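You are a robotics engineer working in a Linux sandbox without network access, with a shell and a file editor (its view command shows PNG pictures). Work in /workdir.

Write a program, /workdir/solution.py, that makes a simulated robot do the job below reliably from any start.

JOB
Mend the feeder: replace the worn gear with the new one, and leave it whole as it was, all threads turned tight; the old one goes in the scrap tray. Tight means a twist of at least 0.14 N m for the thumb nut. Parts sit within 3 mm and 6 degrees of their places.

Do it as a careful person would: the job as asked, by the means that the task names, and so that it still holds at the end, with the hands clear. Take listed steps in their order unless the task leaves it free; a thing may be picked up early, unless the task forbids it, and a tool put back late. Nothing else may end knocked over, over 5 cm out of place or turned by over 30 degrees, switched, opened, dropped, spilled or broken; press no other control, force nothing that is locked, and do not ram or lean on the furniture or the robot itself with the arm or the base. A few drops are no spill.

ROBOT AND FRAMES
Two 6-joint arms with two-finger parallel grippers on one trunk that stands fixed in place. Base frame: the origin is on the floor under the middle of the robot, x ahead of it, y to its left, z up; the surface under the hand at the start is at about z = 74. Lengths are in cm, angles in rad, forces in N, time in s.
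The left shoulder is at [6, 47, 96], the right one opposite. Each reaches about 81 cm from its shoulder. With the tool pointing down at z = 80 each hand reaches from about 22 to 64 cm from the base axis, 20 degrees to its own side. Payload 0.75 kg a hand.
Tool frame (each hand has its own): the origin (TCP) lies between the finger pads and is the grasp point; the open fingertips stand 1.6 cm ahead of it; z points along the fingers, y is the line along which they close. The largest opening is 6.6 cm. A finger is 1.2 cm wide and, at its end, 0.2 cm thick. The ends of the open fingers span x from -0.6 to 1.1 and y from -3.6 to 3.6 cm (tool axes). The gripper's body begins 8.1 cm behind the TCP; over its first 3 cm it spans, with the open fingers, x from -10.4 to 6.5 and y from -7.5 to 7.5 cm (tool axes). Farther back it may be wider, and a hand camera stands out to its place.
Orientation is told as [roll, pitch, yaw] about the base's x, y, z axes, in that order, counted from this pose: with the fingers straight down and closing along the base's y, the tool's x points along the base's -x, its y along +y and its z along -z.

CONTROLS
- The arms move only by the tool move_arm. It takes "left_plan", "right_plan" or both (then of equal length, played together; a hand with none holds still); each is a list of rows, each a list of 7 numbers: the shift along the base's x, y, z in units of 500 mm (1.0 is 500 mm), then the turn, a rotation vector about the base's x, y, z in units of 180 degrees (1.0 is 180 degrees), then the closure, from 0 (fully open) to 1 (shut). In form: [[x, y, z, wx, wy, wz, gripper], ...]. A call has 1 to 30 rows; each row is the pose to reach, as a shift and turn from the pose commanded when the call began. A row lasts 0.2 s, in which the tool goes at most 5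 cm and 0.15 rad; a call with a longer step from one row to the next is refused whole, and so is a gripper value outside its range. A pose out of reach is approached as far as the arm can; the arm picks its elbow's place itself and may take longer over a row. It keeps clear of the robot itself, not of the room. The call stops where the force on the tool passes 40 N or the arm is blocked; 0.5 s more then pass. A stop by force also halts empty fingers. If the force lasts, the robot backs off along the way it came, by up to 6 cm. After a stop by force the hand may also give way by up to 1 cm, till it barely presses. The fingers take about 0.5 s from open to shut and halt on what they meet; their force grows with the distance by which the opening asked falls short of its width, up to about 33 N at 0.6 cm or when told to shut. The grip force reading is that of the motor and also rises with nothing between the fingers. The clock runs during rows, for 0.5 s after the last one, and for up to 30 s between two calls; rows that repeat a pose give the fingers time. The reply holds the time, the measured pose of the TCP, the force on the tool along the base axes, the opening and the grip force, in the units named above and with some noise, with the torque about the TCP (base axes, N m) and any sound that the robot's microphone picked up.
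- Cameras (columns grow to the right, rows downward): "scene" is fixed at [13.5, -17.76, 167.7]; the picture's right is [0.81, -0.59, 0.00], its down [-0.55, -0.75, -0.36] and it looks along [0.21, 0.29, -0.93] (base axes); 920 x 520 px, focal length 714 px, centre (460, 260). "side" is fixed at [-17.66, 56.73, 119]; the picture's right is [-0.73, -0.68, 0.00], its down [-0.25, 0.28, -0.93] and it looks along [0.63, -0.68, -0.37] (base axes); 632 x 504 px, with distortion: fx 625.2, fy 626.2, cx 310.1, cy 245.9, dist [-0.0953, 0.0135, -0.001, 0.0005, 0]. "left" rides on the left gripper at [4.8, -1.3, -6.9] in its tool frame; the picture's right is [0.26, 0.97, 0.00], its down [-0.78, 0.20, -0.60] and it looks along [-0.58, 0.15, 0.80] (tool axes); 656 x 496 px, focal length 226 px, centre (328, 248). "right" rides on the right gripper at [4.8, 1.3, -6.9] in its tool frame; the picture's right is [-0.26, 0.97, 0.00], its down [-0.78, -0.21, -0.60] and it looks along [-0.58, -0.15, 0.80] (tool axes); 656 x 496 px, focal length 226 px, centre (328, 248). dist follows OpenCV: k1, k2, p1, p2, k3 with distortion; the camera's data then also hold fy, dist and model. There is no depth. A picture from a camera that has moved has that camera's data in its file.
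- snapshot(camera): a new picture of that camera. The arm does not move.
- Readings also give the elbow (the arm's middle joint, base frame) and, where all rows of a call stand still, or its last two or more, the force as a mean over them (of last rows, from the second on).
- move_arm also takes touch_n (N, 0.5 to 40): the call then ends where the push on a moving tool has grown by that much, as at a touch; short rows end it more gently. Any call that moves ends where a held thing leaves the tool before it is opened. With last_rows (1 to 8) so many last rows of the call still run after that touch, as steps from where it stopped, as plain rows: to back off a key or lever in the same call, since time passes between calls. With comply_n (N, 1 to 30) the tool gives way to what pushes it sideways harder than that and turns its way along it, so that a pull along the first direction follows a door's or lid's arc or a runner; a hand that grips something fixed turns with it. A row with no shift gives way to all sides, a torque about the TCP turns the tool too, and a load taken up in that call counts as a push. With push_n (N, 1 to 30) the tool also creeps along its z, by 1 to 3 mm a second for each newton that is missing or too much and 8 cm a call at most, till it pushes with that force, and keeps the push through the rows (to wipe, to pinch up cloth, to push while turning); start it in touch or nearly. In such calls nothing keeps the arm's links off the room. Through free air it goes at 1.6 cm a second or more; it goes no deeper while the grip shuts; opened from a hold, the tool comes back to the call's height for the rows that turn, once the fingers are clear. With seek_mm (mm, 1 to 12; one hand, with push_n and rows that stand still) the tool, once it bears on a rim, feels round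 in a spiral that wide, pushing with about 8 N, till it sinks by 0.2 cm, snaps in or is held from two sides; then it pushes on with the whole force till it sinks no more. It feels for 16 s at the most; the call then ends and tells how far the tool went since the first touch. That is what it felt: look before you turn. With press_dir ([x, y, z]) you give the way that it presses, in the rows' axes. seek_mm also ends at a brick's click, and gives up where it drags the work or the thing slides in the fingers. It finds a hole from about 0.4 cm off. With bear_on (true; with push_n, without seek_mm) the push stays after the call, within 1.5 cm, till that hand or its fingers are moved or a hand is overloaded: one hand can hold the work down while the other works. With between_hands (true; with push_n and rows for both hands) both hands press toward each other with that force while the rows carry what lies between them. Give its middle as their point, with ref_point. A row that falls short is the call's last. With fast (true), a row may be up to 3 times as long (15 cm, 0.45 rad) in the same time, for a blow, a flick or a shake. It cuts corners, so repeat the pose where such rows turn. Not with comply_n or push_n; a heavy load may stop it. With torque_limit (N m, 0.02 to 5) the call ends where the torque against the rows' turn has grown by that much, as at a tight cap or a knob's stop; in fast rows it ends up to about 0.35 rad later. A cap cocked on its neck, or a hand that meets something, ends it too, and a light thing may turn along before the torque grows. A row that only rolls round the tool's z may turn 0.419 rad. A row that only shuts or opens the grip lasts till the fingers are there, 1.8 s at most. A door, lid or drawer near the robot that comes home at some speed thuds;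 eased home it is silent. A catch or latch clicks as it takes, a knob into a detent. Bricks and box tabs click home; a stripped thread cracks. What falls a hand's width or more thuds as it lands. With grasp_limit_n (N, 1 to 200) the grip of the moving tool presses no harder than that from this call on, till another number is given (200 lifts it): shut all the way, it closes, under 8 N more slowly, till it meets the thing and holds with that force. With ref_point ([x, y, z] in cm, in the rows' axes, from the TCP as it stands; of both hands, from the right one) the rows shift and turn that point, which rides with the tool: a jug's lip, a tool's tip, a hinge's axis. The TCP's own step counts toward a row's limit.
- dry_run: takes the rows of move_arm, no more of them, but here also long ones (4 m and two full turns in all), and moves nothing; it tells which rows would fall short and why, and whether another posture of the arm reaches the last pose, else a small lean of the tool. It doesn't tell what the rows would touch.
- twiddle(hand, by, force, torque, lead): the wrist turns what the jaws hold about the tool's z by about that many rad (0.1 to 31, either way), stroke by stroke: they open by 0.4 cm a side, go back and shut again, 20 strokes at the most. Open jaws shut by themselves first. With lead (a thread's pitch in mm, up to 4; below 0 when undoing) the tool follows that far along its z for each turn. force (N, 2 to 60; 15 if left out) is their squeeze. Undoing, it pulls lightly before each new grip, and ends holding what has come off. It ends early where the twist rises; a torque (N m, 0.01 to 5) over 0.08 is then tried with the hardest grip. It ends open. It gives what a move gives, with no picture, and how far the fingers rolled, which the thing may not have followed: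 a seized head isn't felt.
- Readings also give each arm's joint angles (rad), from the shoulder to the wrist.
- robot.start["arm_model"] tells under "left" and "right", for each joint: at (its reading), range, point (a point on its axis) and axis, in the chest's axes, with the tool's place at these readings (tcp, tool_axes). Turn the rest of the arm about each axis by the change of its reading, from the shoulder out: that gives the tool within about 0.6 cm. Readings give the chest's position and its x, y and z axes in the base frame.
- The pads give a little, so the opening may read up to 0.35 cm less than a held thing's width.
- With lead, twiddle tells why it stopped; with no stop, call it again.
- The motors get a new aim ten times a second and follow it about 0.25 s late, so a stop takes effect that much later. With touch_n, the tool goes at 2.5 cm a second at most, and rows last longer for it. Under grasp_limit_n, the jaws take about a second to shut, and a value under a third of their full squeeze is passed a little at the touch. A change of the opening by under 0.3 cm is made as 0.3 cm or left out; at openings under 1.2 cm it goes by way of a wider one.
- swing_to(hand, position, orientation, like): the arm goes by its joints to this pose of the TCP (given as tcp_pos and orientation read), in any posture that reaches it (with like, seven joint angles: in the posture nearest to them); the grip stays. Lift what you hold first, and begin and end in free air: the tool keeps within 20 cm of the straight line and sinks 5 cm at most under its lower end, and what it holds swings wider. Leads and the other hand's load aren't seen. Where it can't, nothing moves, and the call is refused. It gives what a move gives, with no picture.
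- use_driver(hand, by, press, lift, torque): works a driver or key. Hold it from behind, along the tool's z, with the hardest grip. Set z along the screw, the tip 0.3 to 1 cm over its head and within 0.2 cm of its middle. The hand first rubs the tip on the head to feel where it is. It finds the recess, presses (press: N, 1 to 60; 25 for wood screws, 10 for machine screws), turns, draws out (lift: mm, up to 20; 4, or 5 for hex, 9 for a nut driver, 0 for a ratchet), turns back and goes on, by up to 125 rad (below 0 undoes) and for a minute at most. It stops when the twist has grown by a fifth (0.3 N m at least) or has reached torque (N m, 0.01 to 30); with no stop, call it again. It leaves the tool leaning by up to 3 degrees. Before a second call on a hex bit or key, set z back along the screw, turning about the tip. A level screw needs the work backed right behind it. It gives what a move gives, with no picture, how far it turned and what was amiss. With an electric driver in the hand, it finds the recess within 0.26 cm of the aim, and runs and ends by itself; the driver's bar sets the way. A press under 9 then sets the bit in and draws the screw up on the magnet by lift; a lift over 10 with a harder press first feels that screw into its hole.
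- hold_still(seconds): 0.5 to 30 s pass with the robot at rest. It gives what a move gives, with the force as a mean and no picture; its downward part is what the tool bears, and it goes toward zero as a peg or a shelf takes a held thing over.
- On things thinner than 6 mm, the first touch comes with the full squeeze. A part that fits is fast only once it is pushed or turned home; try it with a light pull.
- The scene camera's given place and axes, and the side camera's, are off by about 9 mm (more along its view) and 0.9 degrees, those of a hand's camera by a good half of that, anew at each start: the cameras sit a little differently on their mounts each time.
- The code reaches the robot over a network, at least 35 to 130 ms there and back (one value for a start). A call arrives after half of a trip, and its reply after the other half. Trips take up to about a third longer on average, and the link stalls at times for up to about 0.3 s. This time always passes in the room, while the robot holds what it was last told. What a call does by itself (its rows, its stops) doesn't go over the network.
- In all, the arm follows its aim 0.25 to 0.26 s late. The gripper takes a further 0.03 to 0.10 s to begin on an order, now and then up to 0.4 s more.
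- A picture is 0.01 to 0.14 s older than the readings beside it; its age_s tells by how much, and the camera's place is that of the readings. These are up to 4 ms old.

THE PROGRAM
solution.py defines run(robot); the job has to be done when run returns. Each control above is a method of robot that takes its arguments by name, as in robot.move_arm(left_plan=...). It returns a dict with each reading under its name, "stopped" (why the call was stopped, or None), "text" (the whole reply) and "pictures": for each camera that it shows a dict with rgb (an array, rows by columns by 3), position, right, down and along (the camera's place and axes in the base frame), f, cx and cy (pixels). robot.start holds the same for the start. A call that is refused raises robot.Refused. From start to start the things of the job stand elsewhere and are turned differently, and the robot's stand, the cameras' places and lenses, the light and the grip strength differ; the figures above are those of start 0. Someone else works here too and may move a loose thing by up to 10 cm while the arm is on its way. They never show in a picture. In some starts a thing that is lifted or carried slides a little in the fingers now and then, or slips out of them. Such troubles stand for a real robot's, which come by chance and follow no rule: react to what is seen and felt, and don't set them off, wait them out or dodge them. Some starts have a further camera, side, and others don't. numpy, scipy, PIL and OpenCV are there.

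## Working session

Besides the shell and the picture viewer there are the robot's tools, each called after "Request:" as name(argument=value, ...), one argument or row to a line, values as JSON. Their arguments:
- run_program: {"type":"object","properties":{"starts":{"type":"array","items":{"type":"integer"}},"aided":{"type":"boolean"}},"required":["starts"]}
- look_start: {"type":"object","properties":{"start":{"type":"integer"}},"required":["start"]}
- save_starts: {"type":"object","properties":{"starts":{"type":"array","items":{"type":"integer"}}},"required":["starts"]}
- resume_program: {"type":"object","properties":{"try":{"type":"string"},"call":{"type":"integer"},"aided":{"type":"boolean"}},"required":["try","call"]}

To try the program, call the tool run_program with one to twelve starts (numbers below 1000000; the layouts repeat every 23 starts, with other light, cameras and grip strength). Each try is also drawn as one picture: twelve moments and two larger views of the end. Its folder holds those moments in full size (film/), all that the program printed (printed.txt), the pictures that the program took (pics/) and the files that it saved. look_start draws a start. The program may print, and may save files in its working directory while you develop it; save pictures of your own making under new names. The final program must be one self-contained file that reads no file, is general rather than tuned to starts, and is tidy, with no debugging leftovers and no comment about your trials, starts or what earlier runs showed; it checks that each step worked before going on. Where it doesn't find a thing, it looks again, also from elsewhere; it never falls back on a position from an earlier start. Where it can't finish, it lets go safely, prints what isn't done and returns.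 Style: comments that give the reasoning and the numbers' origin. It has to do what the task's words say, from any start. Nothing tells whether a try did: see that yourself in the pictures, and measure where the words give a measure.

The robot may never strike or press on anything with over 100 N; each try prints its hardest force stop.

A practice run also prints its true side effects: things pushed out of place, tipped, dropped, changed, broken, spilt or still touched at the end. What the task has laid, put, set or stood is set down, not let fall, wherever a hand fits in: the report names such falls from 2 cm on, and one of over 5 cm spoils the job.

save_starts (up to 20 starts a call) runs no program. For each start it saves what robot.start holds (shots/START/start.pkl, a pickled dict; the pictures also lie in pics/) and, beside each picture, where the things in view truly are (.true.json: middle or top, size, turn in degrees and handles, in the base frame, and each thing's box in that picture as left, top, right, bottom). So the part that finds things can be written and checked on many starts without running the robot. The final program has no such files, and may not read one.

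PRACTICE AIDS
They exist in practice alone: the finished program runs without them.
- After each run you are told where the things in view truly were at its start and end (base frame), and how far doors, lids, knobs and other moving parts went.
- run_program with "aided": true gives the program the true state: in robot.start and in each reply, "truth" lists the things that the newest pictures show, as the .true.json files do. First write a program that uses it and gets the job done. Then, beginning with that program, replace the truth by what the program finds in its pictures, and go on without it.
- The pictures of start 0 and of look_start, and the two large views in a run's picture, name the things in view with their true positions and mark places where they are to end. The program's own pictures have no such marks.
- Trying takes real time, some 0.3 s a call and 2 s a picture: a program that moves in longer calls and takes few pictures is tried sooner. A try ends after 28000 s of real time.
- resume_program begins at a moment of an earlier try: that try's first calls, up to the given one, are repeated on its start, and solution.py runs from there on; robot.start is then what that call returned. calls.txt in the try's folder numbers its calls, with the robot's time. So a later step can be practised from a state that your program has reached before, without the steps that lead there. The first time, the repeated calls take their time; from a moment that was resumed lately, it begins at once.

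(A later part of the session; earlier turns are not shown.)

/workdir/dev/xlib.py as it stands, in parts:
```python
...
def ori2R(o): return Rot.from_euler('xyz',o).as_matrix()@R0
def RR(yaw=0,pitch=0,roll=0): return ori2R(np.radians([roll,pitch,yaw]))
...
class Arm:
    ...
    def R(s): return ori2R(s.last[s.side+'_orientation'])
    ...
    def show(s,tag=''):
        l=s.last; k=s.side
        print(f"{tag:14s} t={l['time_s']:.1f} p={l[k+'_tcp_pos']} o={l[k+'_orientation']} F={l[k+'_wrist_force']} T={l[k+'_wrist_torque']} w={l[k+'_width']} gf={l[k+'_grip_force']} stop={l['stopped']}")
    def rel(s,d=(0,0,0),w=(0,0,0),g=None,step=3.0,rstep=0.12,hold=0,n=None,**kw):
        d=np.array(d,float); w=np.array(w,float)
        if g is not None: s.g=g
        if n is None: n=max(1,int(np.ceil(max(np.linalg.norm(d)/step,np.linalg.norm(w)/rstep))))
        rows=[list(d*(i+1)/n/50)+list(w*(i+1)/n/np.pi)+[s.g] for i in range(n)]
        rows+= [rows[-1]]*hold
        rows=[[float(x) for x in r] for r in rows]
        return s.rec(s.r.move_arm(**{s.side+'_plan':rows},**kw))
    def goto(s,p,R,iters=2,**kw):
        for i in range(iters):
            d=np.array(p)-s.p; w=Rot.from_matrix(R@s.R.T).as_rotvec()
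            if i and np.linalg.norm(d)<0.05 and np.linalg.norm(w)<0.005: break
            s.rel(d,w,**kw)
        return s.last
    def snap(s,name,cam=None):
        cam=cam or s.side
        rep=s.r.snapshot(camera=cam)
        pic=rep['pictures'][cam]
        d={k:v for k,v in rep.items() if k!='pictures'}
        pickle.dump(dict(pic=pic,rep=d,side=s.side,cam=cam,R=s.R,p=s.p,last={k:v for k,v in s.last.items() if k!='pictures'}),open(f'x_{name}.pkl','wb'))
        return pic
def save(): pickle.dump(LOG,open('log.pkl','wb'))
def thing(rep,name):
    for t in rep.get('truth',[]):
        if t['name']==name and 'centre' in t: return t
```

Request:
run_program(
  starts=[0],
  aided=true,
)

```text
start 0: the program ran to its end; ended at 77 s after 92 calls; force stops 0; side effects: none; picture: runs/003_start0/film.png
truly, at the start (base frame, cm): new gear middle [28.9, 13.4, 75.4], turned -53.0 degrees; feeder cover middle [41.0, 5.0, 81.6], turned -90.0 degrees; thumb nut middle [41.0, 1.7, 82.7], turned -90.0 degrees; feed wheel middle [41.0, 5.0, 83.2], turned -90.0 degrees; worn gear middle [41.0, 5.0, 80.0], turned -90.0 degrees; scrap tray top [41.4, -10.9, 74.4], turned -109.0 degrees; scrap tray middle [41.4, -10.9, 75.1], turned -109.0 degrees; spares dish middle [28.9, 13.4, 74.6], turned -53.0 degrees; feeder leaflet middle [62.1, 1.6, 87.3], turned -91.0 degrees; blue fuse middle [37.5, 35.2, 75.8], turned -90.0 degrees; terminal block middle [43.0, 35.2, 75.8], turned -90.0 degrees
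truly, at the end (base frame, cm): new gear middle [28.9, 13.4, 75.4], turned -53.0 degrees; feeder cover middle [41.0, 5.0, 81.6], turned -90.0 degrees; thumb nut middle [41.0, 1.7, 82.7], turned -90.0 degrees; feed wheel middle [41.0, 5.0, 83.2], turned -90.0 degrees; worn gear middle [41.0, 5.0, 80.0], turned -90.0 degrees; scrap tray top [41.4, -10.9, 74.4], turned -109.0 degrees; spares dish middle [28.9, 13.4, 74.6], turned -53.0 degrees; feeder leaflet middle [62.1, 1.6, 87.3], turned -91.0 degrees; scrap tray middle [41.4, -10.9, 75.1], turned -109.0 degrees; terminal block middle [43.0, 35.2, 75.8], turned -90.0 degrees; blue fuse middle [37.5, 35.2, 75.8], turned -90.0 degrees; memory card middle [48.5, 38.0, 76.2], turned -90.0 degrees; module stand middle [43.0, 38.0, 74.7], turned -90.0 degrees; terminal block middle [43.0, 40.8, 75.8], turned -90.0 degrees
007, 1.463, 0.869]
1 -0.05 [0.   0.   0.01] [ 0.6 -0.6 -1.3] [0.869, 0.749, 0.0, 0.937, 0.007, 1.463, 0.869]
1 -0.05 [-0.02  0.02  0.02] [-1.4  2.6 -2.2] [0.869, 0.749, 0.0, 0.937, 0.007, 1.464, 0.869]
1 -0.05 [ 0.03 -0.01  0.12] [-3.8  4.6 -2.2] [0.869, 0.749, 0.0, 0.934, 0.007, 1.468, 0.869]
1 -0.05 [ 0.   -0.01  0.01] [-4.1  4.5 -2.4] [0.869, 0.749, 0.0, 0.932, 0.007, 1.468, 0.869]
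1 -0.05 [ 0.04 -0.03  0.15] [-5.1  6.3 -1.8] [0.869, 0.749, 0.0, 0.927, 0.007, 1.471, 0.869]
1 0.2 [ 0.03 -0.03 -0.03] [ 6.5 -7.8  1.4] [0.869, 0.749, 0.0, 0.929, 0.007, 1.468, 0.869]
1 0.2 [-0.09  0.06 -0.25] [  8.1 -10.4   0.4] [0.869, 0.749, 0.0, 0.939, 0.007, 1.463, 0.869]
1 -0.2 [0.   0.01 0.01] [ 0.  -0.2 -1.3] [0.869, 0.749, 0.0, 0.937, 0.007, 1.463, 0.869]
1 -0.2 [ 0.01 -0.01  0.15] [-4.8  5.  -2. ] [0.869, 0.749, 0.0, 0.932, 0.007, 1.47, 0.869]
2 0.05 [ 0.05 -0.03  0.14] [-4.9  6.2 -2.6] [0.869, 0.749, 0.0, 0.927, 0.007, 1.473, 0.869]
2 0.05 [ 0.04 -0.06  0.14] [-6.3  6.2 -1.6] [0.869, 0.749, 0.0, 0.923, 0.007, 1.475, 0.869]
2 0.05 [-0.02  0.02  0.01] [-5.3  7.  -2.4] [0.869, 0.749, 0.0, 0.922, 0.007, 1.477, 0.869]
2 0.05 [ 0.05 -0.06  0.17] [-5.6  9.5 -1.5] [0.869, 0.749, 0.0, 0.916, 0.007, 1.478, 0.869]
2 0.05 [ 0.   -0.01  0.  ] [-5.9  7.7 -2. ] [0.869, 0.749, 0.0, 0.916, 0.007, 1.48, 0.869]
2 0.05 [-0.01  0.01  0.03] [-5.   7.3 -1.5] [0.869, 0.749, 0.0, 0.915, 0.007, 1.482, 0.869]
2 -0.05 [ 0.   -0.01  0.01] [-5.5  6.3 -2.6] [0.869, 0.749, 0.0, 0.915, 0.007, 1.482, 0.869]
2 -0.05 [ 0.01 -0.01  0.01] [-5.5  7.3 -2.1] [0.869, 0.749, 0.0, 0.913, 0.007, 1.482, 0.869]
2 -0.05 [ 0.01 -0.02  0.02] [-3.5  4.1  0.2] [0.871, 0.749, 0.0, 0.913, 0.007, 1.482, 0.869]
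2 -0.05 [ 0.01 -0.02  0.  ] [-2.   2.9  0. ] [0.871, 0.749, 0.0, 0.913, 0.007, 1.48, 0.869]
2 -0.05 [ 0.04 -0.06 -0.01] [ 3.1 -4.2  3.4] [0.871, 0.749, 0.0, 0.915, 0.007, 1.475, 0.869]
2 -0.05 [ 0.    0.   -0.01] [ 4.7 -4.8  2.2] [0.871, 0.749, 0.0, 0.915, 0.007, 1.475, 0.869]
2 -0.05 [-0.01  0.   -0.01] [ 1.  -2.1  0.7] [0.871, 0.749, 0.0, 0.915, 0.007, 1.475, 0.869]
2 -0.05 [ 0.   0.  -0.1] [ 4.2 -4.1  2.4] [0.871, 0.749, 0.0, 0.918, 0.007, 1.47, 0.869]
2 0.2 [-0.03  0.03 -0.01] [ 1.4 -1.  -0.6] [0.871, 0.749, 0.0, 0.918, 0.007, 1.471, 0.869]
2 0.2 [-0.08  0.1  -0.01] [-3.9  6.2 -1.8] [0.871, 0.75, 0.0, 0.918, 0.007, 1.48, 0.869]
2 -0.2 [ 0.03 -0.04  0.  ] [ 0.4 -0.3  0.7] [0.871, 0.749, 0.0, 0.918, 0.007, 1.477, 0.869]
2 -0.2 [ 0.04 -0.06  0.03] [ 0.6 -1.2  1.3] [0.871, 0.749, 0.0, 0.918, 0.007, 1.473, 0.869]
```

```bash
cd /workdir; ls runs/003_start0 runs/003_start0/pics | head -70; cut -c1-330 runs/003_start0/printed.txt | head -95
```

```text
runs/003_start0:
calls.txt
film
film.png
log.pkl
pics
printed.txt
solution.py
x_a0.pkl
x_a1.pkl
x_a2.pkl
x_a3.pkl
x_a4.pkl
x_b0.pkl
x_b1.pkl
x_b2.pkl
x_b3.pkl
x_l0.pkl

runs/003_start0/pics:
000_left.json
000_left.png
000_right.json
000_right.png
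000_scene.json
000_scene.png
000_side.json
000_side.png
004_left.json
004_left.png
005_left.json
005_left.png
009_left.json
009_left.png
012_left.json
012_left.png
015_left.json
015_left.png
019_left.json
019_left.png
025_left.json
025_left.png
028_left.json
028_left.png
032_left.json
032_left.png
035_left.json
035_left.png
041_left.json
041_left.png
dict_keys(['stopped', 'text', 'time_s', 'left_tcp_pos', 'left_orientation', 'left_wrist_force', 'left_wrist_torque', 'left_width', 'left_grip_force', 'left_joint angles', 'left_elbow', 'right_tcp_pos', 'right_orientation', 'right_wrist_force', 'right_wrist_torque', 'right_width', 'right_grip_force', 'right_joint angles', 'right_
[{'name': 'new gear', 'centre': [28.9, 13.4, 75.4], 'size': [2.1, 2.1, 2.0], 'yaw': -53.0, 'tilt': 0, 'foot_top_z': [74.4, 76.4]}, {'name': 'feeder cover', 'centre': [41.0, 5.0, 81.6], 'size': [8.4, 3.4, 0.8], 'yaw': -90.0, 'tilt': 0, 'foot_top_z': [81.2, 82.0]}, {'name': 'thumb nut', 'centre': [41.0, 1.7, 82.7], 'size': [2.2, 2
time_s: 1.8
left_tcp_pos: [26.1, 12.71, 109.37]
left_orientation: [0.019, 0.012, -0.002]
left_wrist_force: [-1.5, 3.2, -2.0]
left_wrist_torque: [-0.05, -0.11, 0.01]
left_width: 6.59
left_grip_force: 0.0
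left_joint angles: [1.04, 0.157, 0.0, 1.258, 0.002, 1.749, 1.037]
left_elbow: [11.4, 37.89, 124.7]
right_tcp_pos: [28.41, -25.98, 104.38]
right_orientation: [-0.012, 0.011, 0.005]
right_wrist_force: [4.5, 4.5, 3.0]
right_wrist_torque: [-0.09, 0.04, -0.09]
right_width: 6.59
right_grip_force: 0.0
right_joint angles: [0.754, -0.159, 0.0, 1.803, -0.002, 1.513, 0.749]
right_elbow: [6.79, -46.21, 126.59]
right joints allow a turn about the tool's z of: [2.269, -3.665]
chest position: [0.01, 0.01, 96.0]
chest axes: [[1.0, 0.0, 0.0], [0.0, 1.0, 0.0], [0.0, 0.0, 1.0]]
dict_keys(['stopped', 'text', 'time_s', 'left_tcp_pos', 'left_orientation', 'left_wrist_force', 'left_wrist_torque', 'left_width', 'left_grip_force', 'left_joint angles', 'left_elbow', 'right_tcp_pos', 'right_orientation', 'right_wrist_force', 'right_wrist_torque', 'right_width', 'right_grip_force', 'right_joint angles', 'right_
above          t=4.7 p=[40.98, 4.87, 95.21] o=[0.0, 0.0, 0.0] F=[-9.5, 10.0, -3.0] T=[-0.03, -0.1, 0.08] w=6.59 gf=0.1 stop=None
dict_keys(['stopped', 'text', 'taken', 'truth', 'pictures'])
taken
               t=6.8 p=[40.98, 5.05, 89.01] o=[-0.003, 0.001, -0.002] F=[-4.2, 3.7, 0.8] T=[-0.11, -0.03, 0.06] w=6.59 gf=0.0 stop=None
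               t=8.3 p=[40.97, 5.12, 86.47] o=[0.0, 0.004, -0.002] F=[-2.0, 2.0, 2.6] T=[-0.08, 0.01, -0.07] w=6.59 gf=0.1 stop=None
               t=10.1 p=[36.18, 5.08, 86.78] o=[0.003, -0.004, 0.003] F=[7.5, -8.7, -1.7] T=[0.04, 0.09, -0.05] w=6.59 gf=0.1 stop=None
               t=12.1 p=[35.03, 5.04, 81.6] o=[-0.005, -0.358, -0.004] F=[2.2, -3.3, -1.1] T=[0.09, 0.08, -0.02] w=6.59 gf=0.1 stop=None
               t=16.8 p=[41.3, 5.02, 87.25] o=[-0.01, 0.004, -0.789] F=[2.2, -1.6, 2.2] T=[0.05, 0.09, -0.01] w=6.59 gf=0.1 stop=None
               t=19.6 p=[41.0, 5.24, 86.64] o=[-0.016, 0.003, -1.567] F=[0.5, -1.6, -1.5] T=[-0.08, -0.03, 0.06] w=6.59 gf=0.0 stop=None
               t=25.0 p=[40.59, 4.73, 86.08] o=[0.025, -0.004, 0.781] F=[8.2, -10.7, -0.9] T=[0.05, -0.05, -0.03] w=6.59 gf=0.1 stop=None
               t=27.9 p=[41.05, 4.84, 87.52] o=[-0.007, 0.003, 1.582] F=[0.8, -1.6, -3.2] T=[-0.01, -0.06, 0.07] w=6.59 gf=0.0 stop=None
               t=34.2 p=[42.84, 5.05, 95.26] o=[0.005, -0.355, -0.005] F=[-0.3, -1.3, -1.4] T=[-0.11, 0.04, -0.09] w=6.59 gf=0.0 stop=None
               t=36.1 p=[40.95, 4.97, 91.6] o=[-0.01, -0.002, 0.002] F=[-1.7, 2.4, 1.6] T=[0.08, 0.06, 0.11] w=6.59 gf=0.0 stop=None
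0 0.05 [-0.02  0.02 -0.21] [-4.5  3.8  0.4] [0.874, 0.742, 0.0, 0.92, 0.007, 1.475, 0.874]
0 0.05 [ 0.03  0.03 -0.13] [-8.3  9.1 -1.1] [0.874, 0.745, 0.0, 0.918, 0.007, 1.475, 0.873]
0 0.05 [0.04 0.02 0.  ] [-7.7  7.6 -1. ] [0.873, 0.745, 0.0, 0.918, 0.007, 1.475, 0.873]
0 0.05 [ 0.06  0.03 -0.01] [-7.6  7.3 -1.7] [0.873, 0.745, 0.0, 0.918, 0.007, 1.475, 0.871]
0 0.05 [ 0.09 -0.04 -0.01] [-8.7  9.5 -1.5] [0.871, 0.75, 0.0, 0.909, 0.007, 1.478, 0.871]
0 0.05 [0.01 0.   0.01] [-9.4  9.6 -1.4] [0.871, 0.75, 0.0, 0.909, 0.007, 1.478, 0.871]
0 -0.05 [0.01 0.   0.  ] [-9.1  9.2 -1.1] [0.871, 0.75, 0.0, 0.909, 0.007, 1.478, 0.871]
0 -0.05 [0.01 0.   0.  ] [-4.4  4.3  0. ] [0.871, 0.75, 0.0, 0.909, 0.007, 1.478, 0.871]
0 -0.05 [ 0.    0.   -0.01] [-2.3  3.5  1.1] [0.871, 0.75, 0.0, 0.909, 0.007, 1.478, 0.871]
0 -0.05 [0.01 0.   0.  ] [-2.3  3.5  0.5] [0.871, 0.75, 0.0, 0.909, 0.007, 1.478, 0.871]
0 -0.05 [ 0.03 -0.02 -0.01] [ 2.9 -3.3  1.9] [0.871, 0.75, 0.0, 0.909, 0.007, 1.477, 0.871]
0 -0.05 [-0.04  0.04 -0.14] [ 4.1 -5.7  1.3] [0.871, 0.75, 0.0, 0.915, 0.007, 1.475, 0.871]
0 -0.05 [ 0.    0.01 -0.01] [ 3.4 -4.5  2. ] [0.871, 0.75, 0.0, 0.915, 0.007, 1.475, 0.871]
0 -0.05 [-0.01  0.    0.  ] [ 3.9 -3.9  1.3] [0.871, 0.75, 0.0, 0.915, 0.007, 1.473, 0.871]
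0 0.2 [ 0.01  0.   -0.01] [-3.2  3.6 -1. ] [0.871, 0.75, 0.0, 0.915, 0.007, 1.475, 0.871]
0 0.2 [-0.01  0.02  0.05] [-8.4  8.6 -1.3] [0.871, 0.75, 0.0, 0.913, 0.007, 1.477, 0.869]
0 -0.2 [0.01 0.01 0.02] [-3.5  3.5  0.5] [0.871, 0.75, 0.0, 0.913, 0.007, 1.478, 0.869]
0 -0.2 [ 0.01 -0.01 -0.05] [ 3.9 -6.1  1.3] [0.869, 0.75, 0.0, 0.915, 0.007, 1.475, 0.869]
1 0.05 [-0.08  0.08 -0.22] [ 5.7 -6.7  1.3] [0.869, 0.75, 0.0, 0.922, 0.007, 1.471, 0.869]
1 0.05 [ 0.    0.   -0.01] [ 4.7 -6.1  0.2] [0.869, 0.75, 0.0, 0.922, 0.007, 1.471, 0.869]
1 0.05 [-0.06  0.05 -0.19] [ 5.9 -7.5  0.6] [0.869, 0.75, 0.0, 0.929, 0.007, 1.466, 0.869]
1 0.05 [0.   0.   0.01] [ 5.3 -6.   1.6] [0.869, 0.75, 0.0, 0.929, 0.007, 1.466, 0.869]
1 0.05 [0.   0.01 0.  ] [ 5.8 -6.8  0.4] [0.869, 0.75, 0.0, 0.929, 0.007, 1.466, 0.869]
1 0.05 [-0.06  0.08 -0.24] [ 7.5 -8.6  0.2] [0.869, 0.75, 0.0, 0.937, 0.007, 1.463, 0.869]
1 -0.05 [ 0.    0.01 -0.01] [ 7.3 -9.8  0.9] [0.869, 0.749, 0.0, 0.937, 0.007, 1.463, 0.869]
1 -0.05 [0.   0.   0.01] [ 0.6 -3.8 -0.2] [0.869, 0.749, 0.0, 0.937, 0.007, 1.463, 0.869]
1 -0.05 [0.01 0.   0.01] [-0.6 -1.2 -1.5] [0.869, 0.749, 0.0, 0.937, 0.007, 1.463, 0.869]
1 -0.05 [0.   0.   0.01] [ 0.6 -0.6 -1.3] [0.869, 0.749, 0.0, 0.937, 0.007, 1.463, 0.869]
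1 -0.05 [-0.02  0.02  0.02] [-1.4  2.6 -2.2] [0.869, 0.749, 0.0, 0.937, 0.007, 1.464, 0.869]
1 -0.05 [ 0.03 -0.01  0.12] [-3.8  4.6 -2.2] [0.869, 0.749, 0.0, 0.934, 0.007, 1.468, 0.869]
1 -0.05 [ 0.   -0.01  0.01] [-4.1  4.5 -2.4] [0.869, 0.749, 0.0, 0.932, 0.007, 1.468, 0.869]
1 -0.05 [ 0.04 -0.03  0.15] [-5.1  6.3 -1.8] [0.869, 0.749, 0.0, 0.927, 0.007, 1.471, 0.869]
1 0.2 [ 0.03 -0.03 -0.03] [ 6.5 -7.8  1.4] [0.869, 0.749, 0.0, 0.929, 0.007, 1.468, 0.869]
1 0.2 [-0.09  0.06 -0.25] [  8.1 -10.4   0.4] [0.869, 0.749, 0.0, 0.939, 0.007, 1.463, 0.869]
1 -0.2 [0.   0.01 0.01] [ 0.  -0.2 -1.3] [0.869, 0.749, 0.0, 0.937, 0.007, 1.463, 0.869]
1 -0.2 [ 0.01 -0.01  0.15] [-4.8  5.  -2. ] [0.869, 0.749, 0.0, 0.932, 0.007, 1.47, 0.869]
2 0.05 [ 0.05 -0.03  0.14] [-4.9  6.2 -2.6] [0.869, 0.749, 0.0, 0.927, 0.007, 1.473, 0.869]
2 0.05 [ 0.04 -0.06  0.14] [-6.3  6.2 -1.6] [0.869, 0.749, 0.0, 0.923, 0.007, 1.475, 0.869]
2 0.05 [-0.02  0.02  0.01] [-5.3  7.  -2.4] [0.869, 0.749, 0.0, 0.922, 0.007, 1.477, 0.869]
2 0.05 [ 0.05 -0.06  0.17] [-5.6  9.5 -1.5] [0.869, 0.749, 0.0, 0.916, 0.007, 1.478, 0.869]
2 0.05 [ 0.   -0.01  0.  ] [-5.9  7.7 -2. ] [0.869, 0.749, 0.0, 0.916, 0.007, 1.48, 0.869]
2 0.05 [-0.01  0.01  0.03] [-5.   7.3 -1.5] [0.869, 0.749, 0.0, 0.915, 0.007, 1.482, 0.869]
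2 -0.05 [ 0.   -0.01  0.01] [-5.5  6.3 -2.6] [0.869, 0.749, 0.0, 0.915, 0.007, 1.482, 0.869]
2 -0.05 [ 0.01 -0.01  0.01] [-5.5  7.3 -2.1] [0.869, 0.749, 0.0, 0.913, 0.007, 1.482, 0.869]
2 -0.05 [ 0.01 -0.02  0.02] [-3.5  4.1  0.2] [0.871, 0.749, 0.0, 0.913, 0.007, 1.482, 0.869]
2 -0.05 [ 0.01 -0.02  0.  ] [-2.   2.9  0. ] [0.871, 0.749, 0.0, 0.913, 0.007, 1.48, 0.869]
2 -0.05 [ 0.04 -0.06 -0.01] [ 3.1 -4.2  3.4] [0.871, 0.749, 0.0, 0.915, 0.007, 1.475, 0.869]
2 -0.05 [ 0.    0.   -0.01] [ 4.7 -4.8  2.2] [0.871, 0.749, 0.0, 0.915, 0.007, 1.475, 0.869]
2 -0.05 [-0.01  0.   -0.01] [ 1.  -2.1  0.7] [0.871, 0.749, 0.0, 0.915, 0.007, 1.475, 0.869]
2 -0.05 [ 0.   0.  -0.1] [ 4.2 -4.1  2.4] [0.871, 0.749, 0.0, 0.918, 0.007, 1.47, 0.869]
2 0.2 [-0.03  0.03 -0.01] [ 1.4 -1.  -0.6] [0.871, 0.749, 0.0, 0.918, 0.007, 1.471, 0.869]
2 0.2 [-0.08  0.1  -0.01] [-3.9  6.2 -1.8] [0.871, 0.75, 0.0, 0.918, 0.007, 1.48, 0.869]
2 -0.2 [ 0.03 -0.04  0.  ] [ 0.4 -0.3  0.7] [0.871, 0.749, 0.0, 0.918, 0.007, 1.477, 0.869]
2 -0.2 [ 0.04 -0.06  0.03] [ 0.6 -1.2  1.3] [0.871, 0.749, 0.0, 0.918, 0.007, 1.473, 0.869]
```

```bash
cd /workdir; cat > dev/mont.py <<'E'
import sys,pickle,numpy as np
from PIL import Image,ImageDraw
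def load(f):
    if f.endswith('.pkl'): return Image.fromarray(pickle.load(open(f,'rb'))['pic']['rgb'])
    return Image.open(f).convert('RGB')
# usage: mont.py out cols scale crop(x0,y0,x1,y1|-) files...
out,cols,sc,crop=sys.argv[1],int(sys.argv[2]),float(sys.argv[3]),sys.argv[4]
ims=[]
for f in sys.argv[5:]:
    im=load(f)
    if crop!='-': im=im.crop(tuple(map(int,crop.split(','))))
    im=im.resize((int(im.width*sc),int(im.height*sc)),Image.LANCZOS if sc<1 else Image.BICUBIC)
    ImageDraw.Draw(im).text((3,3),f.split('/')[-1],fill=(0,255,0)); ims.append(im)
w=max(i.width for i in ims);h=max(i.height for i in ims)
W=Image.new('RGB',(w*cols,h*((len(ims)+cols-1)//cols)))
for i,im in enumerate(ims): W.paste(im,((i%cols)*w,(i//cols)*h))
W.save(out)
E
d=runs/003_start0; python3 dev/mont.py v/m.png 3 1 - $d/x_{a0,a1,a2,a3,a4,l0,b0,b1,b3}.pkl
```

```text
(no output)
```

View /workdir/v/m.png

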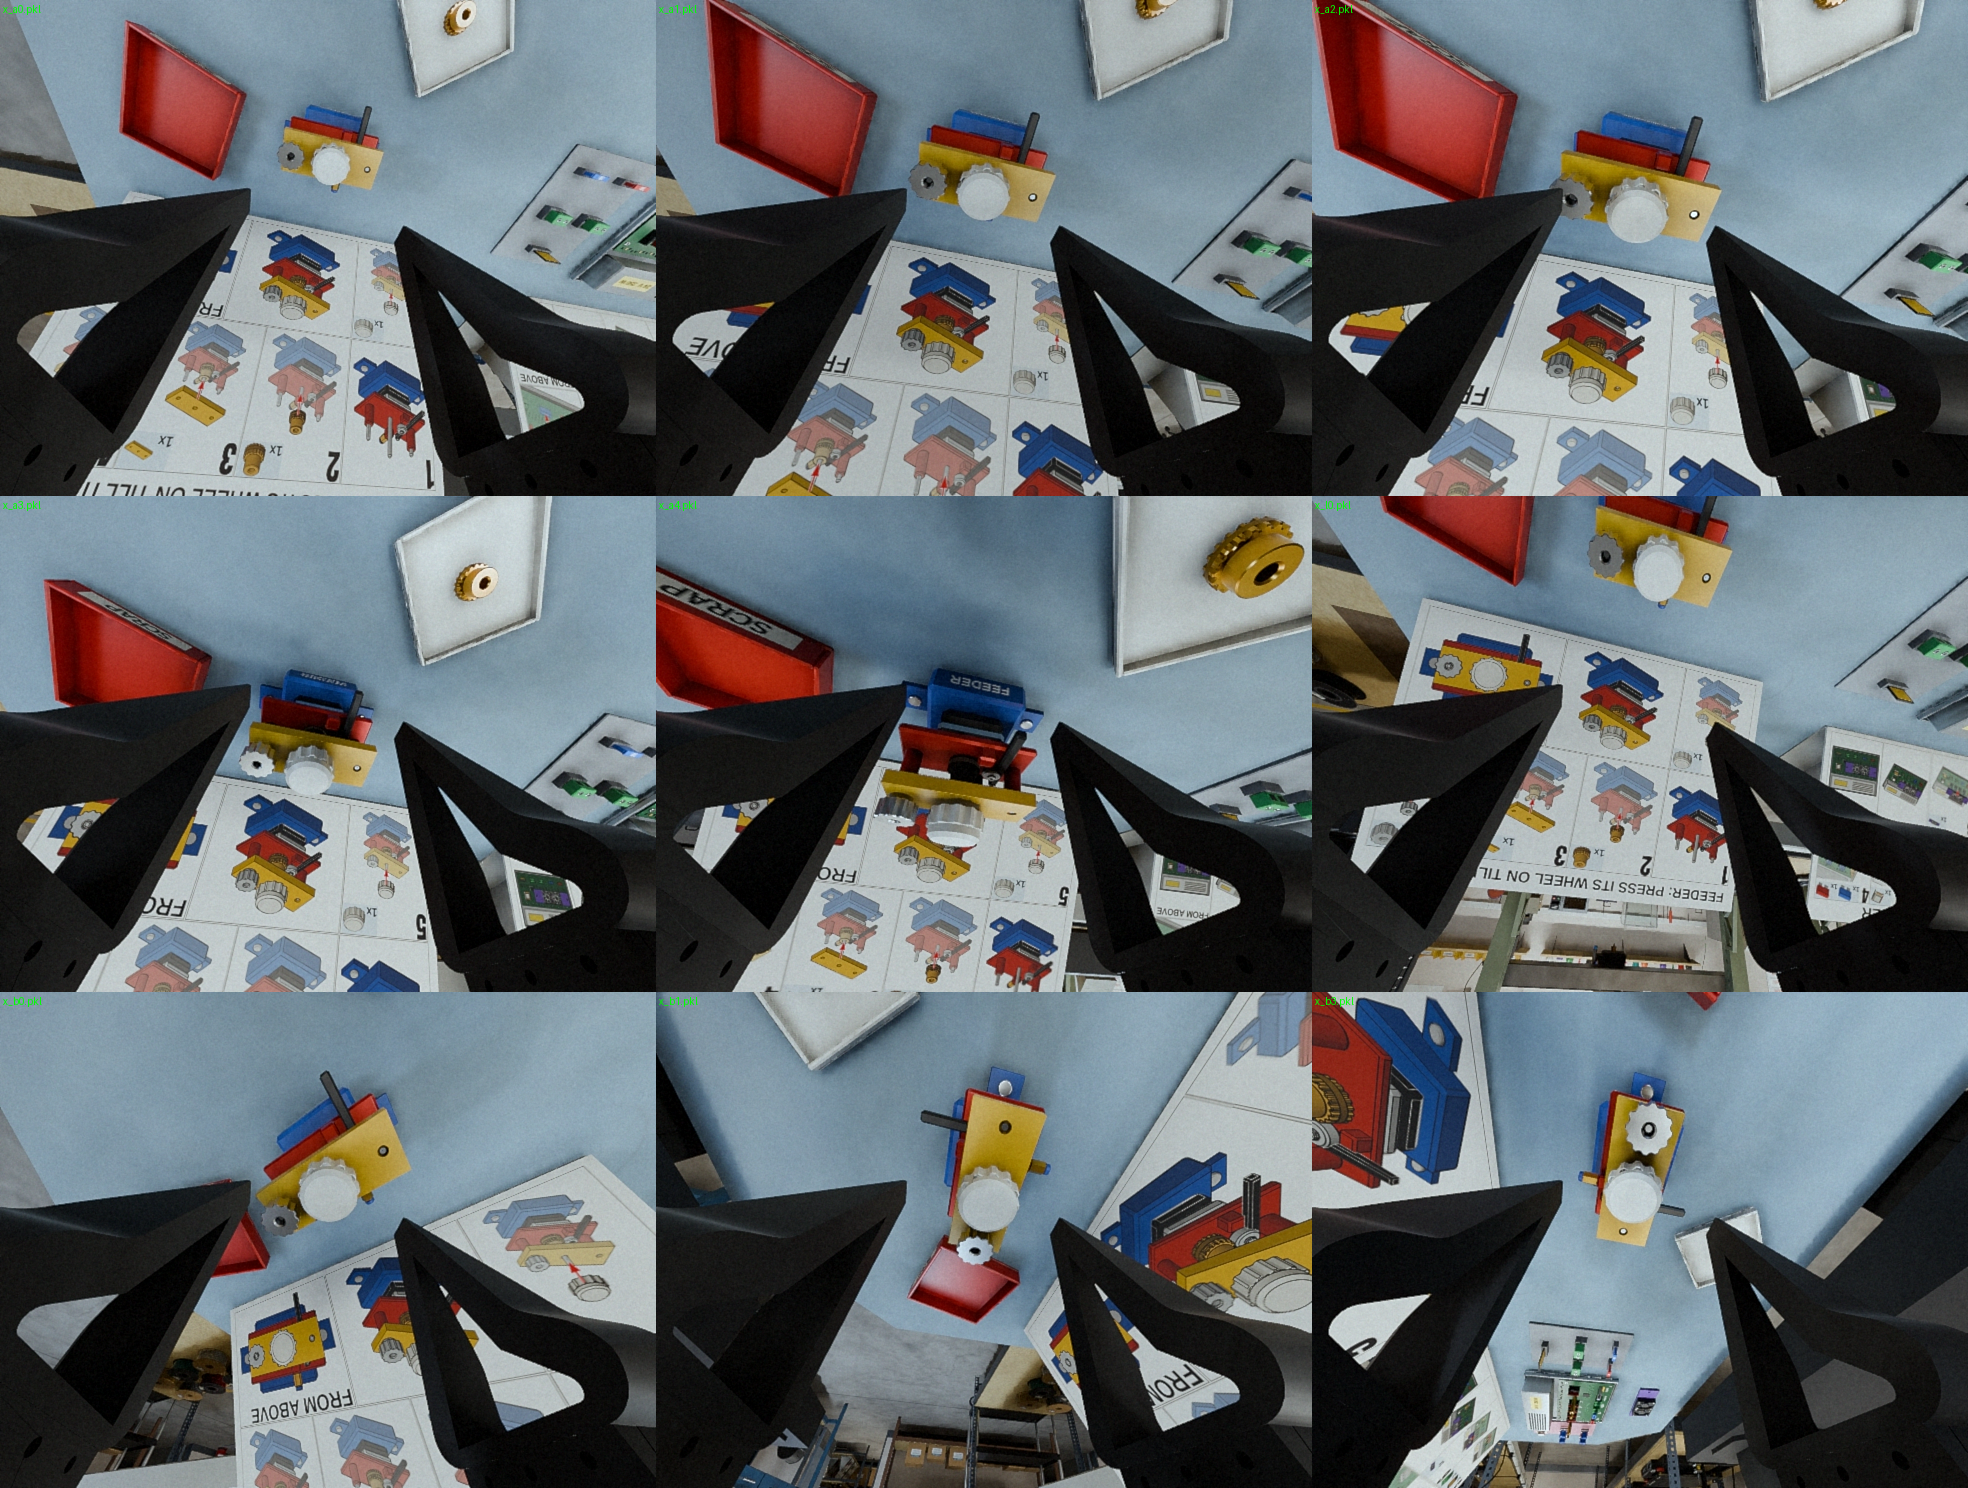

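```bash
cd /workdir; d=runs/003_start0; python3 - <<'E'
import pickle
from PIL import Image
d='runs/003_start0/'
def L(n): return Image.fromarray(pickle.load(open(d+f'x_{n}.pkl','rb'))['pic']['rgb'])
W=Image.new('RGB',(1600,1400))
W.paste(L('a4').crop((210,160,410,360)).rotate(180).resize((800,800),Image.BICUBIC),(0,0))
W.paste(L('a0').crop((130,300,450,496)).rotate(180).resize((960,588),Image.BICUBIC),(0,800))
W.paste(L('b1').crop((456,140,656,340)).rotate(180).resize((800,800),Image.BICUBIC),(800,0))
W.paste(L('b3').crop((0,0,200,200)).rotate(180).resize((600,600),Image.BICUBIC),(980,800))
W.save('v/m.png')
E
```

```text
(no output)
```

View /workdir/v/m.png

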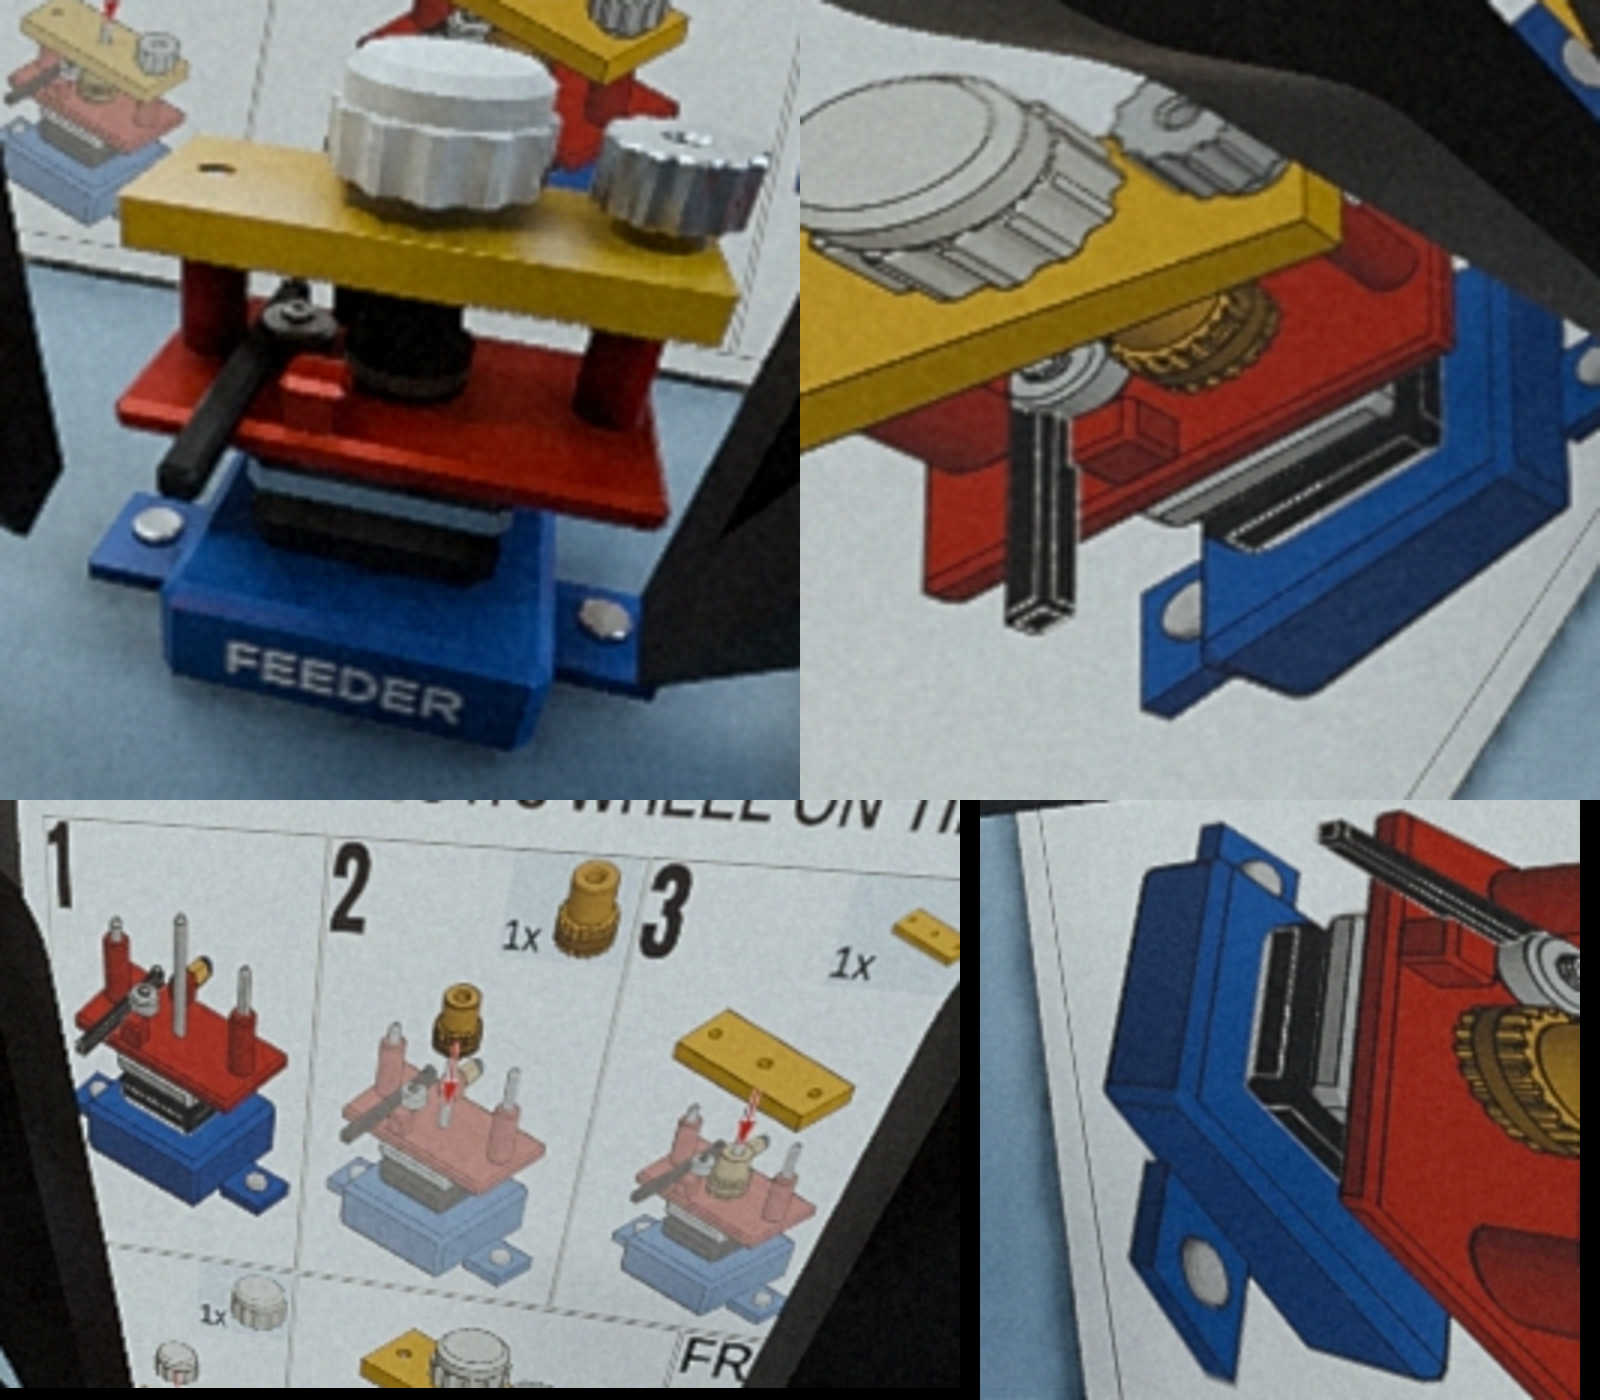

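```bash
cd /workdir; python3 dev/mont.py v/m.png 4 0.7 - shots/{1,2,3,4,5,6,7,8}/pics/000_left.png shots/{7,8,13,16}/pics/000_right.png; python3 - <<'E'
import pickle,numpy as np
for s in range(0,23,3):
    d=pickle.load(open(f'/workdir/shots/{s}/start.pkl','rb'))
    import sys; sys.path.insert(0,'/workdir/dev')
    from xlib import *
    for side in ('left','right'):
        P=d['pictures'][side]; R=ori2R(d[side+'_orientation']); p=np.array(d[side+'_tcp_pos'])
        print(s,side,np.round(R.T@(P['position']-p),2),np.round(R.T@P['right'],3),np.round(R.T@P['down'],3),np.round(R.T@P['along'],3),P['f'],P['cx'],P['cy'],list(P.keys())[7:])
E
```

```text
0 left [ 4.72 -1.21 -6.99] [ 0.254  0.967 -0.001] [-0.776  0.204 -0.597] [-0.577  0.153  0.802] 225.6 328.0 248.0 ['age_s', 'rgb']
0 right [ 4.71  1.4  -6.84] [-0.258  0.966 -0.001] [-0.776 -0.208 -0.596] [-0.576 -0.153  0.803] 225.6 328.0 248.0 ['age_s', 'rgb']
3 left [ 4.73 -1.27 -6.97] [0.256 0.967 0.001] [-0.775  0.206 -0.598] [-0.578  0.152  0.802] 225.6 328.0 248.0 ['age_s', 'rgb']
3 right [ 4.65  1.28 -6.86] [-0.256  0.967  0.   ] [-0.775 -0.205 -0.598] [-0.578 -0.154  0.802] 225.6 328.0 248.0 ['age_s', 'rgb']
6 left [ 4.78 -1.35 -6.97] [0.257 0.966 0.003] [-0.776  0.208 -0.596] [-0.576  0.151  0.803] 225.6 328.0 248.0 ['age_s', 'rgb']
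6 right [ 4.76  1.15 -6.84] [-0.254  0.967  0.003] [-0.777 -0.202 -0.597] [-0.577 -0.154  0.802] 225.6 328.0 248.0 ['age_s', 'rgb']
9 left [ 4.83 -1.36 -6.97] [0.257 0.966 0.001] [-0.775  0.207 -0.597] [-0.577  0.153  0.803] 225.6 328.0 248.0 ['age_s', 'rgb']
9 right [ 4.78  1.13 -6.83] [-0.256  0.967 -0.   ] [-0.776 -0.205 -0.596] [-0.576 -0.152  0.803] 225.6 328.0 248.0 ['age_s', 'rgb']
12 left [ 4.84 -1.18 -6.93] [0.255 0.967 0.001] [-0.776  0.205 -0.596] [-0.577  0.151  0.803] 225.6 328.0 248.0 ['age_s', 'rgb']
12 right [ 4.87  1.3  -6.83] [-0.257  0.966  0.   ] [-0.776 -0.206 -0.596] [-0.576 -0.153  0.803] 225.6 328.0 248.0 ['age_s', 'rgb']
15 left [ 4.83 -1.24 -6.94] [ 0.255  0.967 -0.001] [-0.775  0.204 -0.598] [-0.578  0.153  0.802] 225.6 328.0 248.0 ['age_s', 'rgb']
15 right [ 4.85  1.28 -6.85] [-0.257  0.966  0.   ] [-0.776 -0.206 -0.597] [-0.576 -0.154  0.803] 225.6 328.0 248.0 ['age_s', 'rgb']
18 left [ 4.84 -1.3  -6.97] [0.258 0.966 0.   ] [-0.774  0.207 -0.598] [-0.578  0.154  0.802] 225.6 328.0 248.0 ['age_s', 'rgb']
18 right [ 4.85  1.21 -6.85] [-0.255  0.967 -0.002] [-0.774 -0.206 -0.598] [-0.579 -0.151  0.801] 225.6 328.0 248.0 ['age_s', 'rgb']
21 left [ 4.7  -1.26 -7.  ] [ 0.257  0.966 -0.   ] [-0.776  0.206 -0.596] [-0.576  0.154  0.803] 225.6 328.0 248.0 ['age_s', 'rgb']
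21 right [ 4.66  1.32 -6.85] [-0.256  0.967 -0.   ] [-0.776 -0.205 -0.597] [-0.577 -0.152  0.802] 225.6 328.0 248.0 ['age_s', 'rgb']
```

View /workdir/v/m.png

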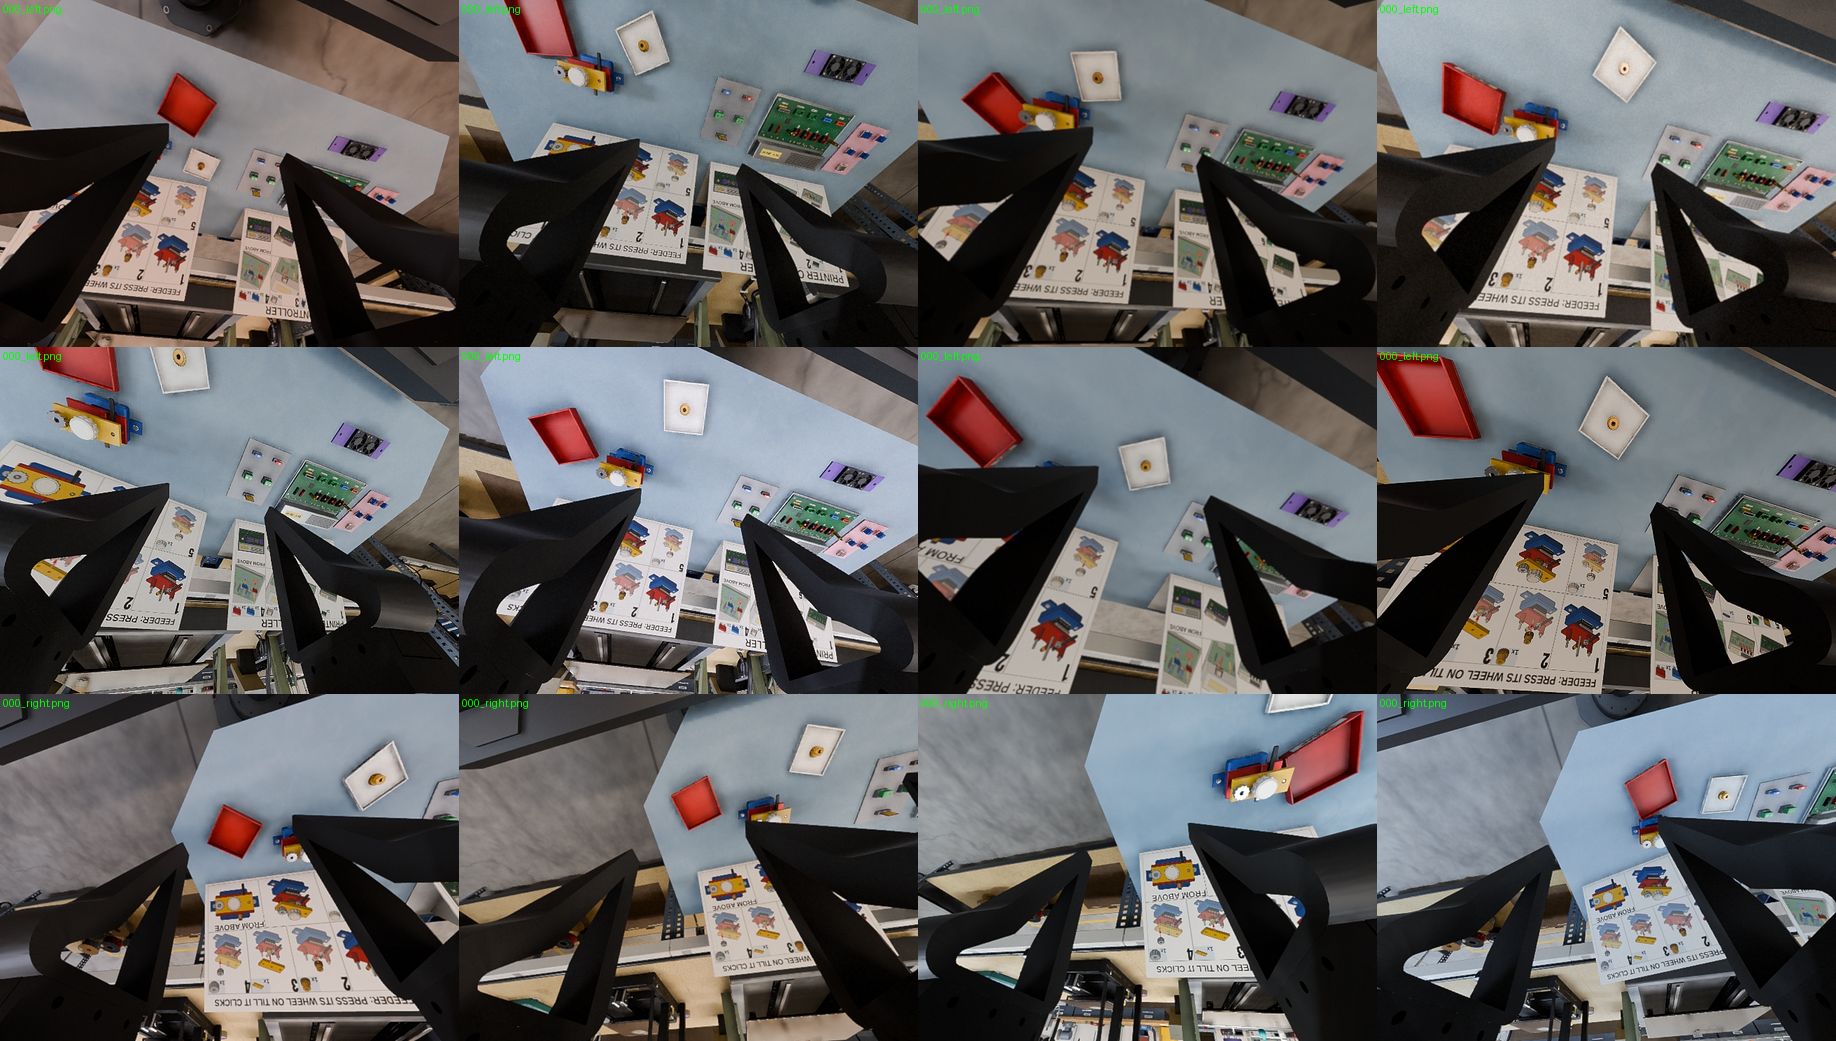

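```bash
cd /workdir; cat > dev/e2.py <<'E'
def run(robot):
    c=np.array(thing(robot.start,'feed wheel')['centre'])
    side='left' if c[1]>2 else 'right'; sg=1 if side=='left' else -1
    other='right' if side=='left' else 'left'
    A=Arm(robot,side); O=Arm(robot,other)
    O.goto([30,-sg*30,100],RR(),iters=1); A.last=O.last
    A.goto([c[0]-14,c[1],92],RR())
    for i,g in enumerate((0,0.25,0.5,0.75,0.9,1.0)):
        A.rel(g=g,hold=3); A.show(f'g{g}'); A.snap(f'f{i}')
    A.rel(g=0,hold=3)
    A.goto(c+[0,0,5],RR(yaw=-90),iters=3)
    for i in range(7):
        A.show(f'r{i}'); print(A.last[side+'_joint angles']); A.snap(f'r{i}')
        if i<6: A.rel(w=-A.R[:,2]*np.radians(30),rstep=0.14)
    A.goto(c+[0,0,6],RR())
    A.goto(c+[-6,0,3],RR()); A.snap('s0')
    A.goto(c+[-6,0,-2],RR(pitch=-20)); A.snap('s1')
    A.goto(c+[-8,0,0],RR(pitch=-20))
    A.goto(c+[-5,5,0],RR(pitch=-15,yaw=-45)); A.snap('s2')
    A.goto(c+[-6,0,5],RR())
    A.goto(c+[-5,-5,0],RR(pitch=-15,yaw=45)); A.snap('s3')
    A.goto(c+[-5,0,10],RR())
    save()
E
cat dev/xlib.py dev/e2.py > solution.py
```

```text
(no output)
```

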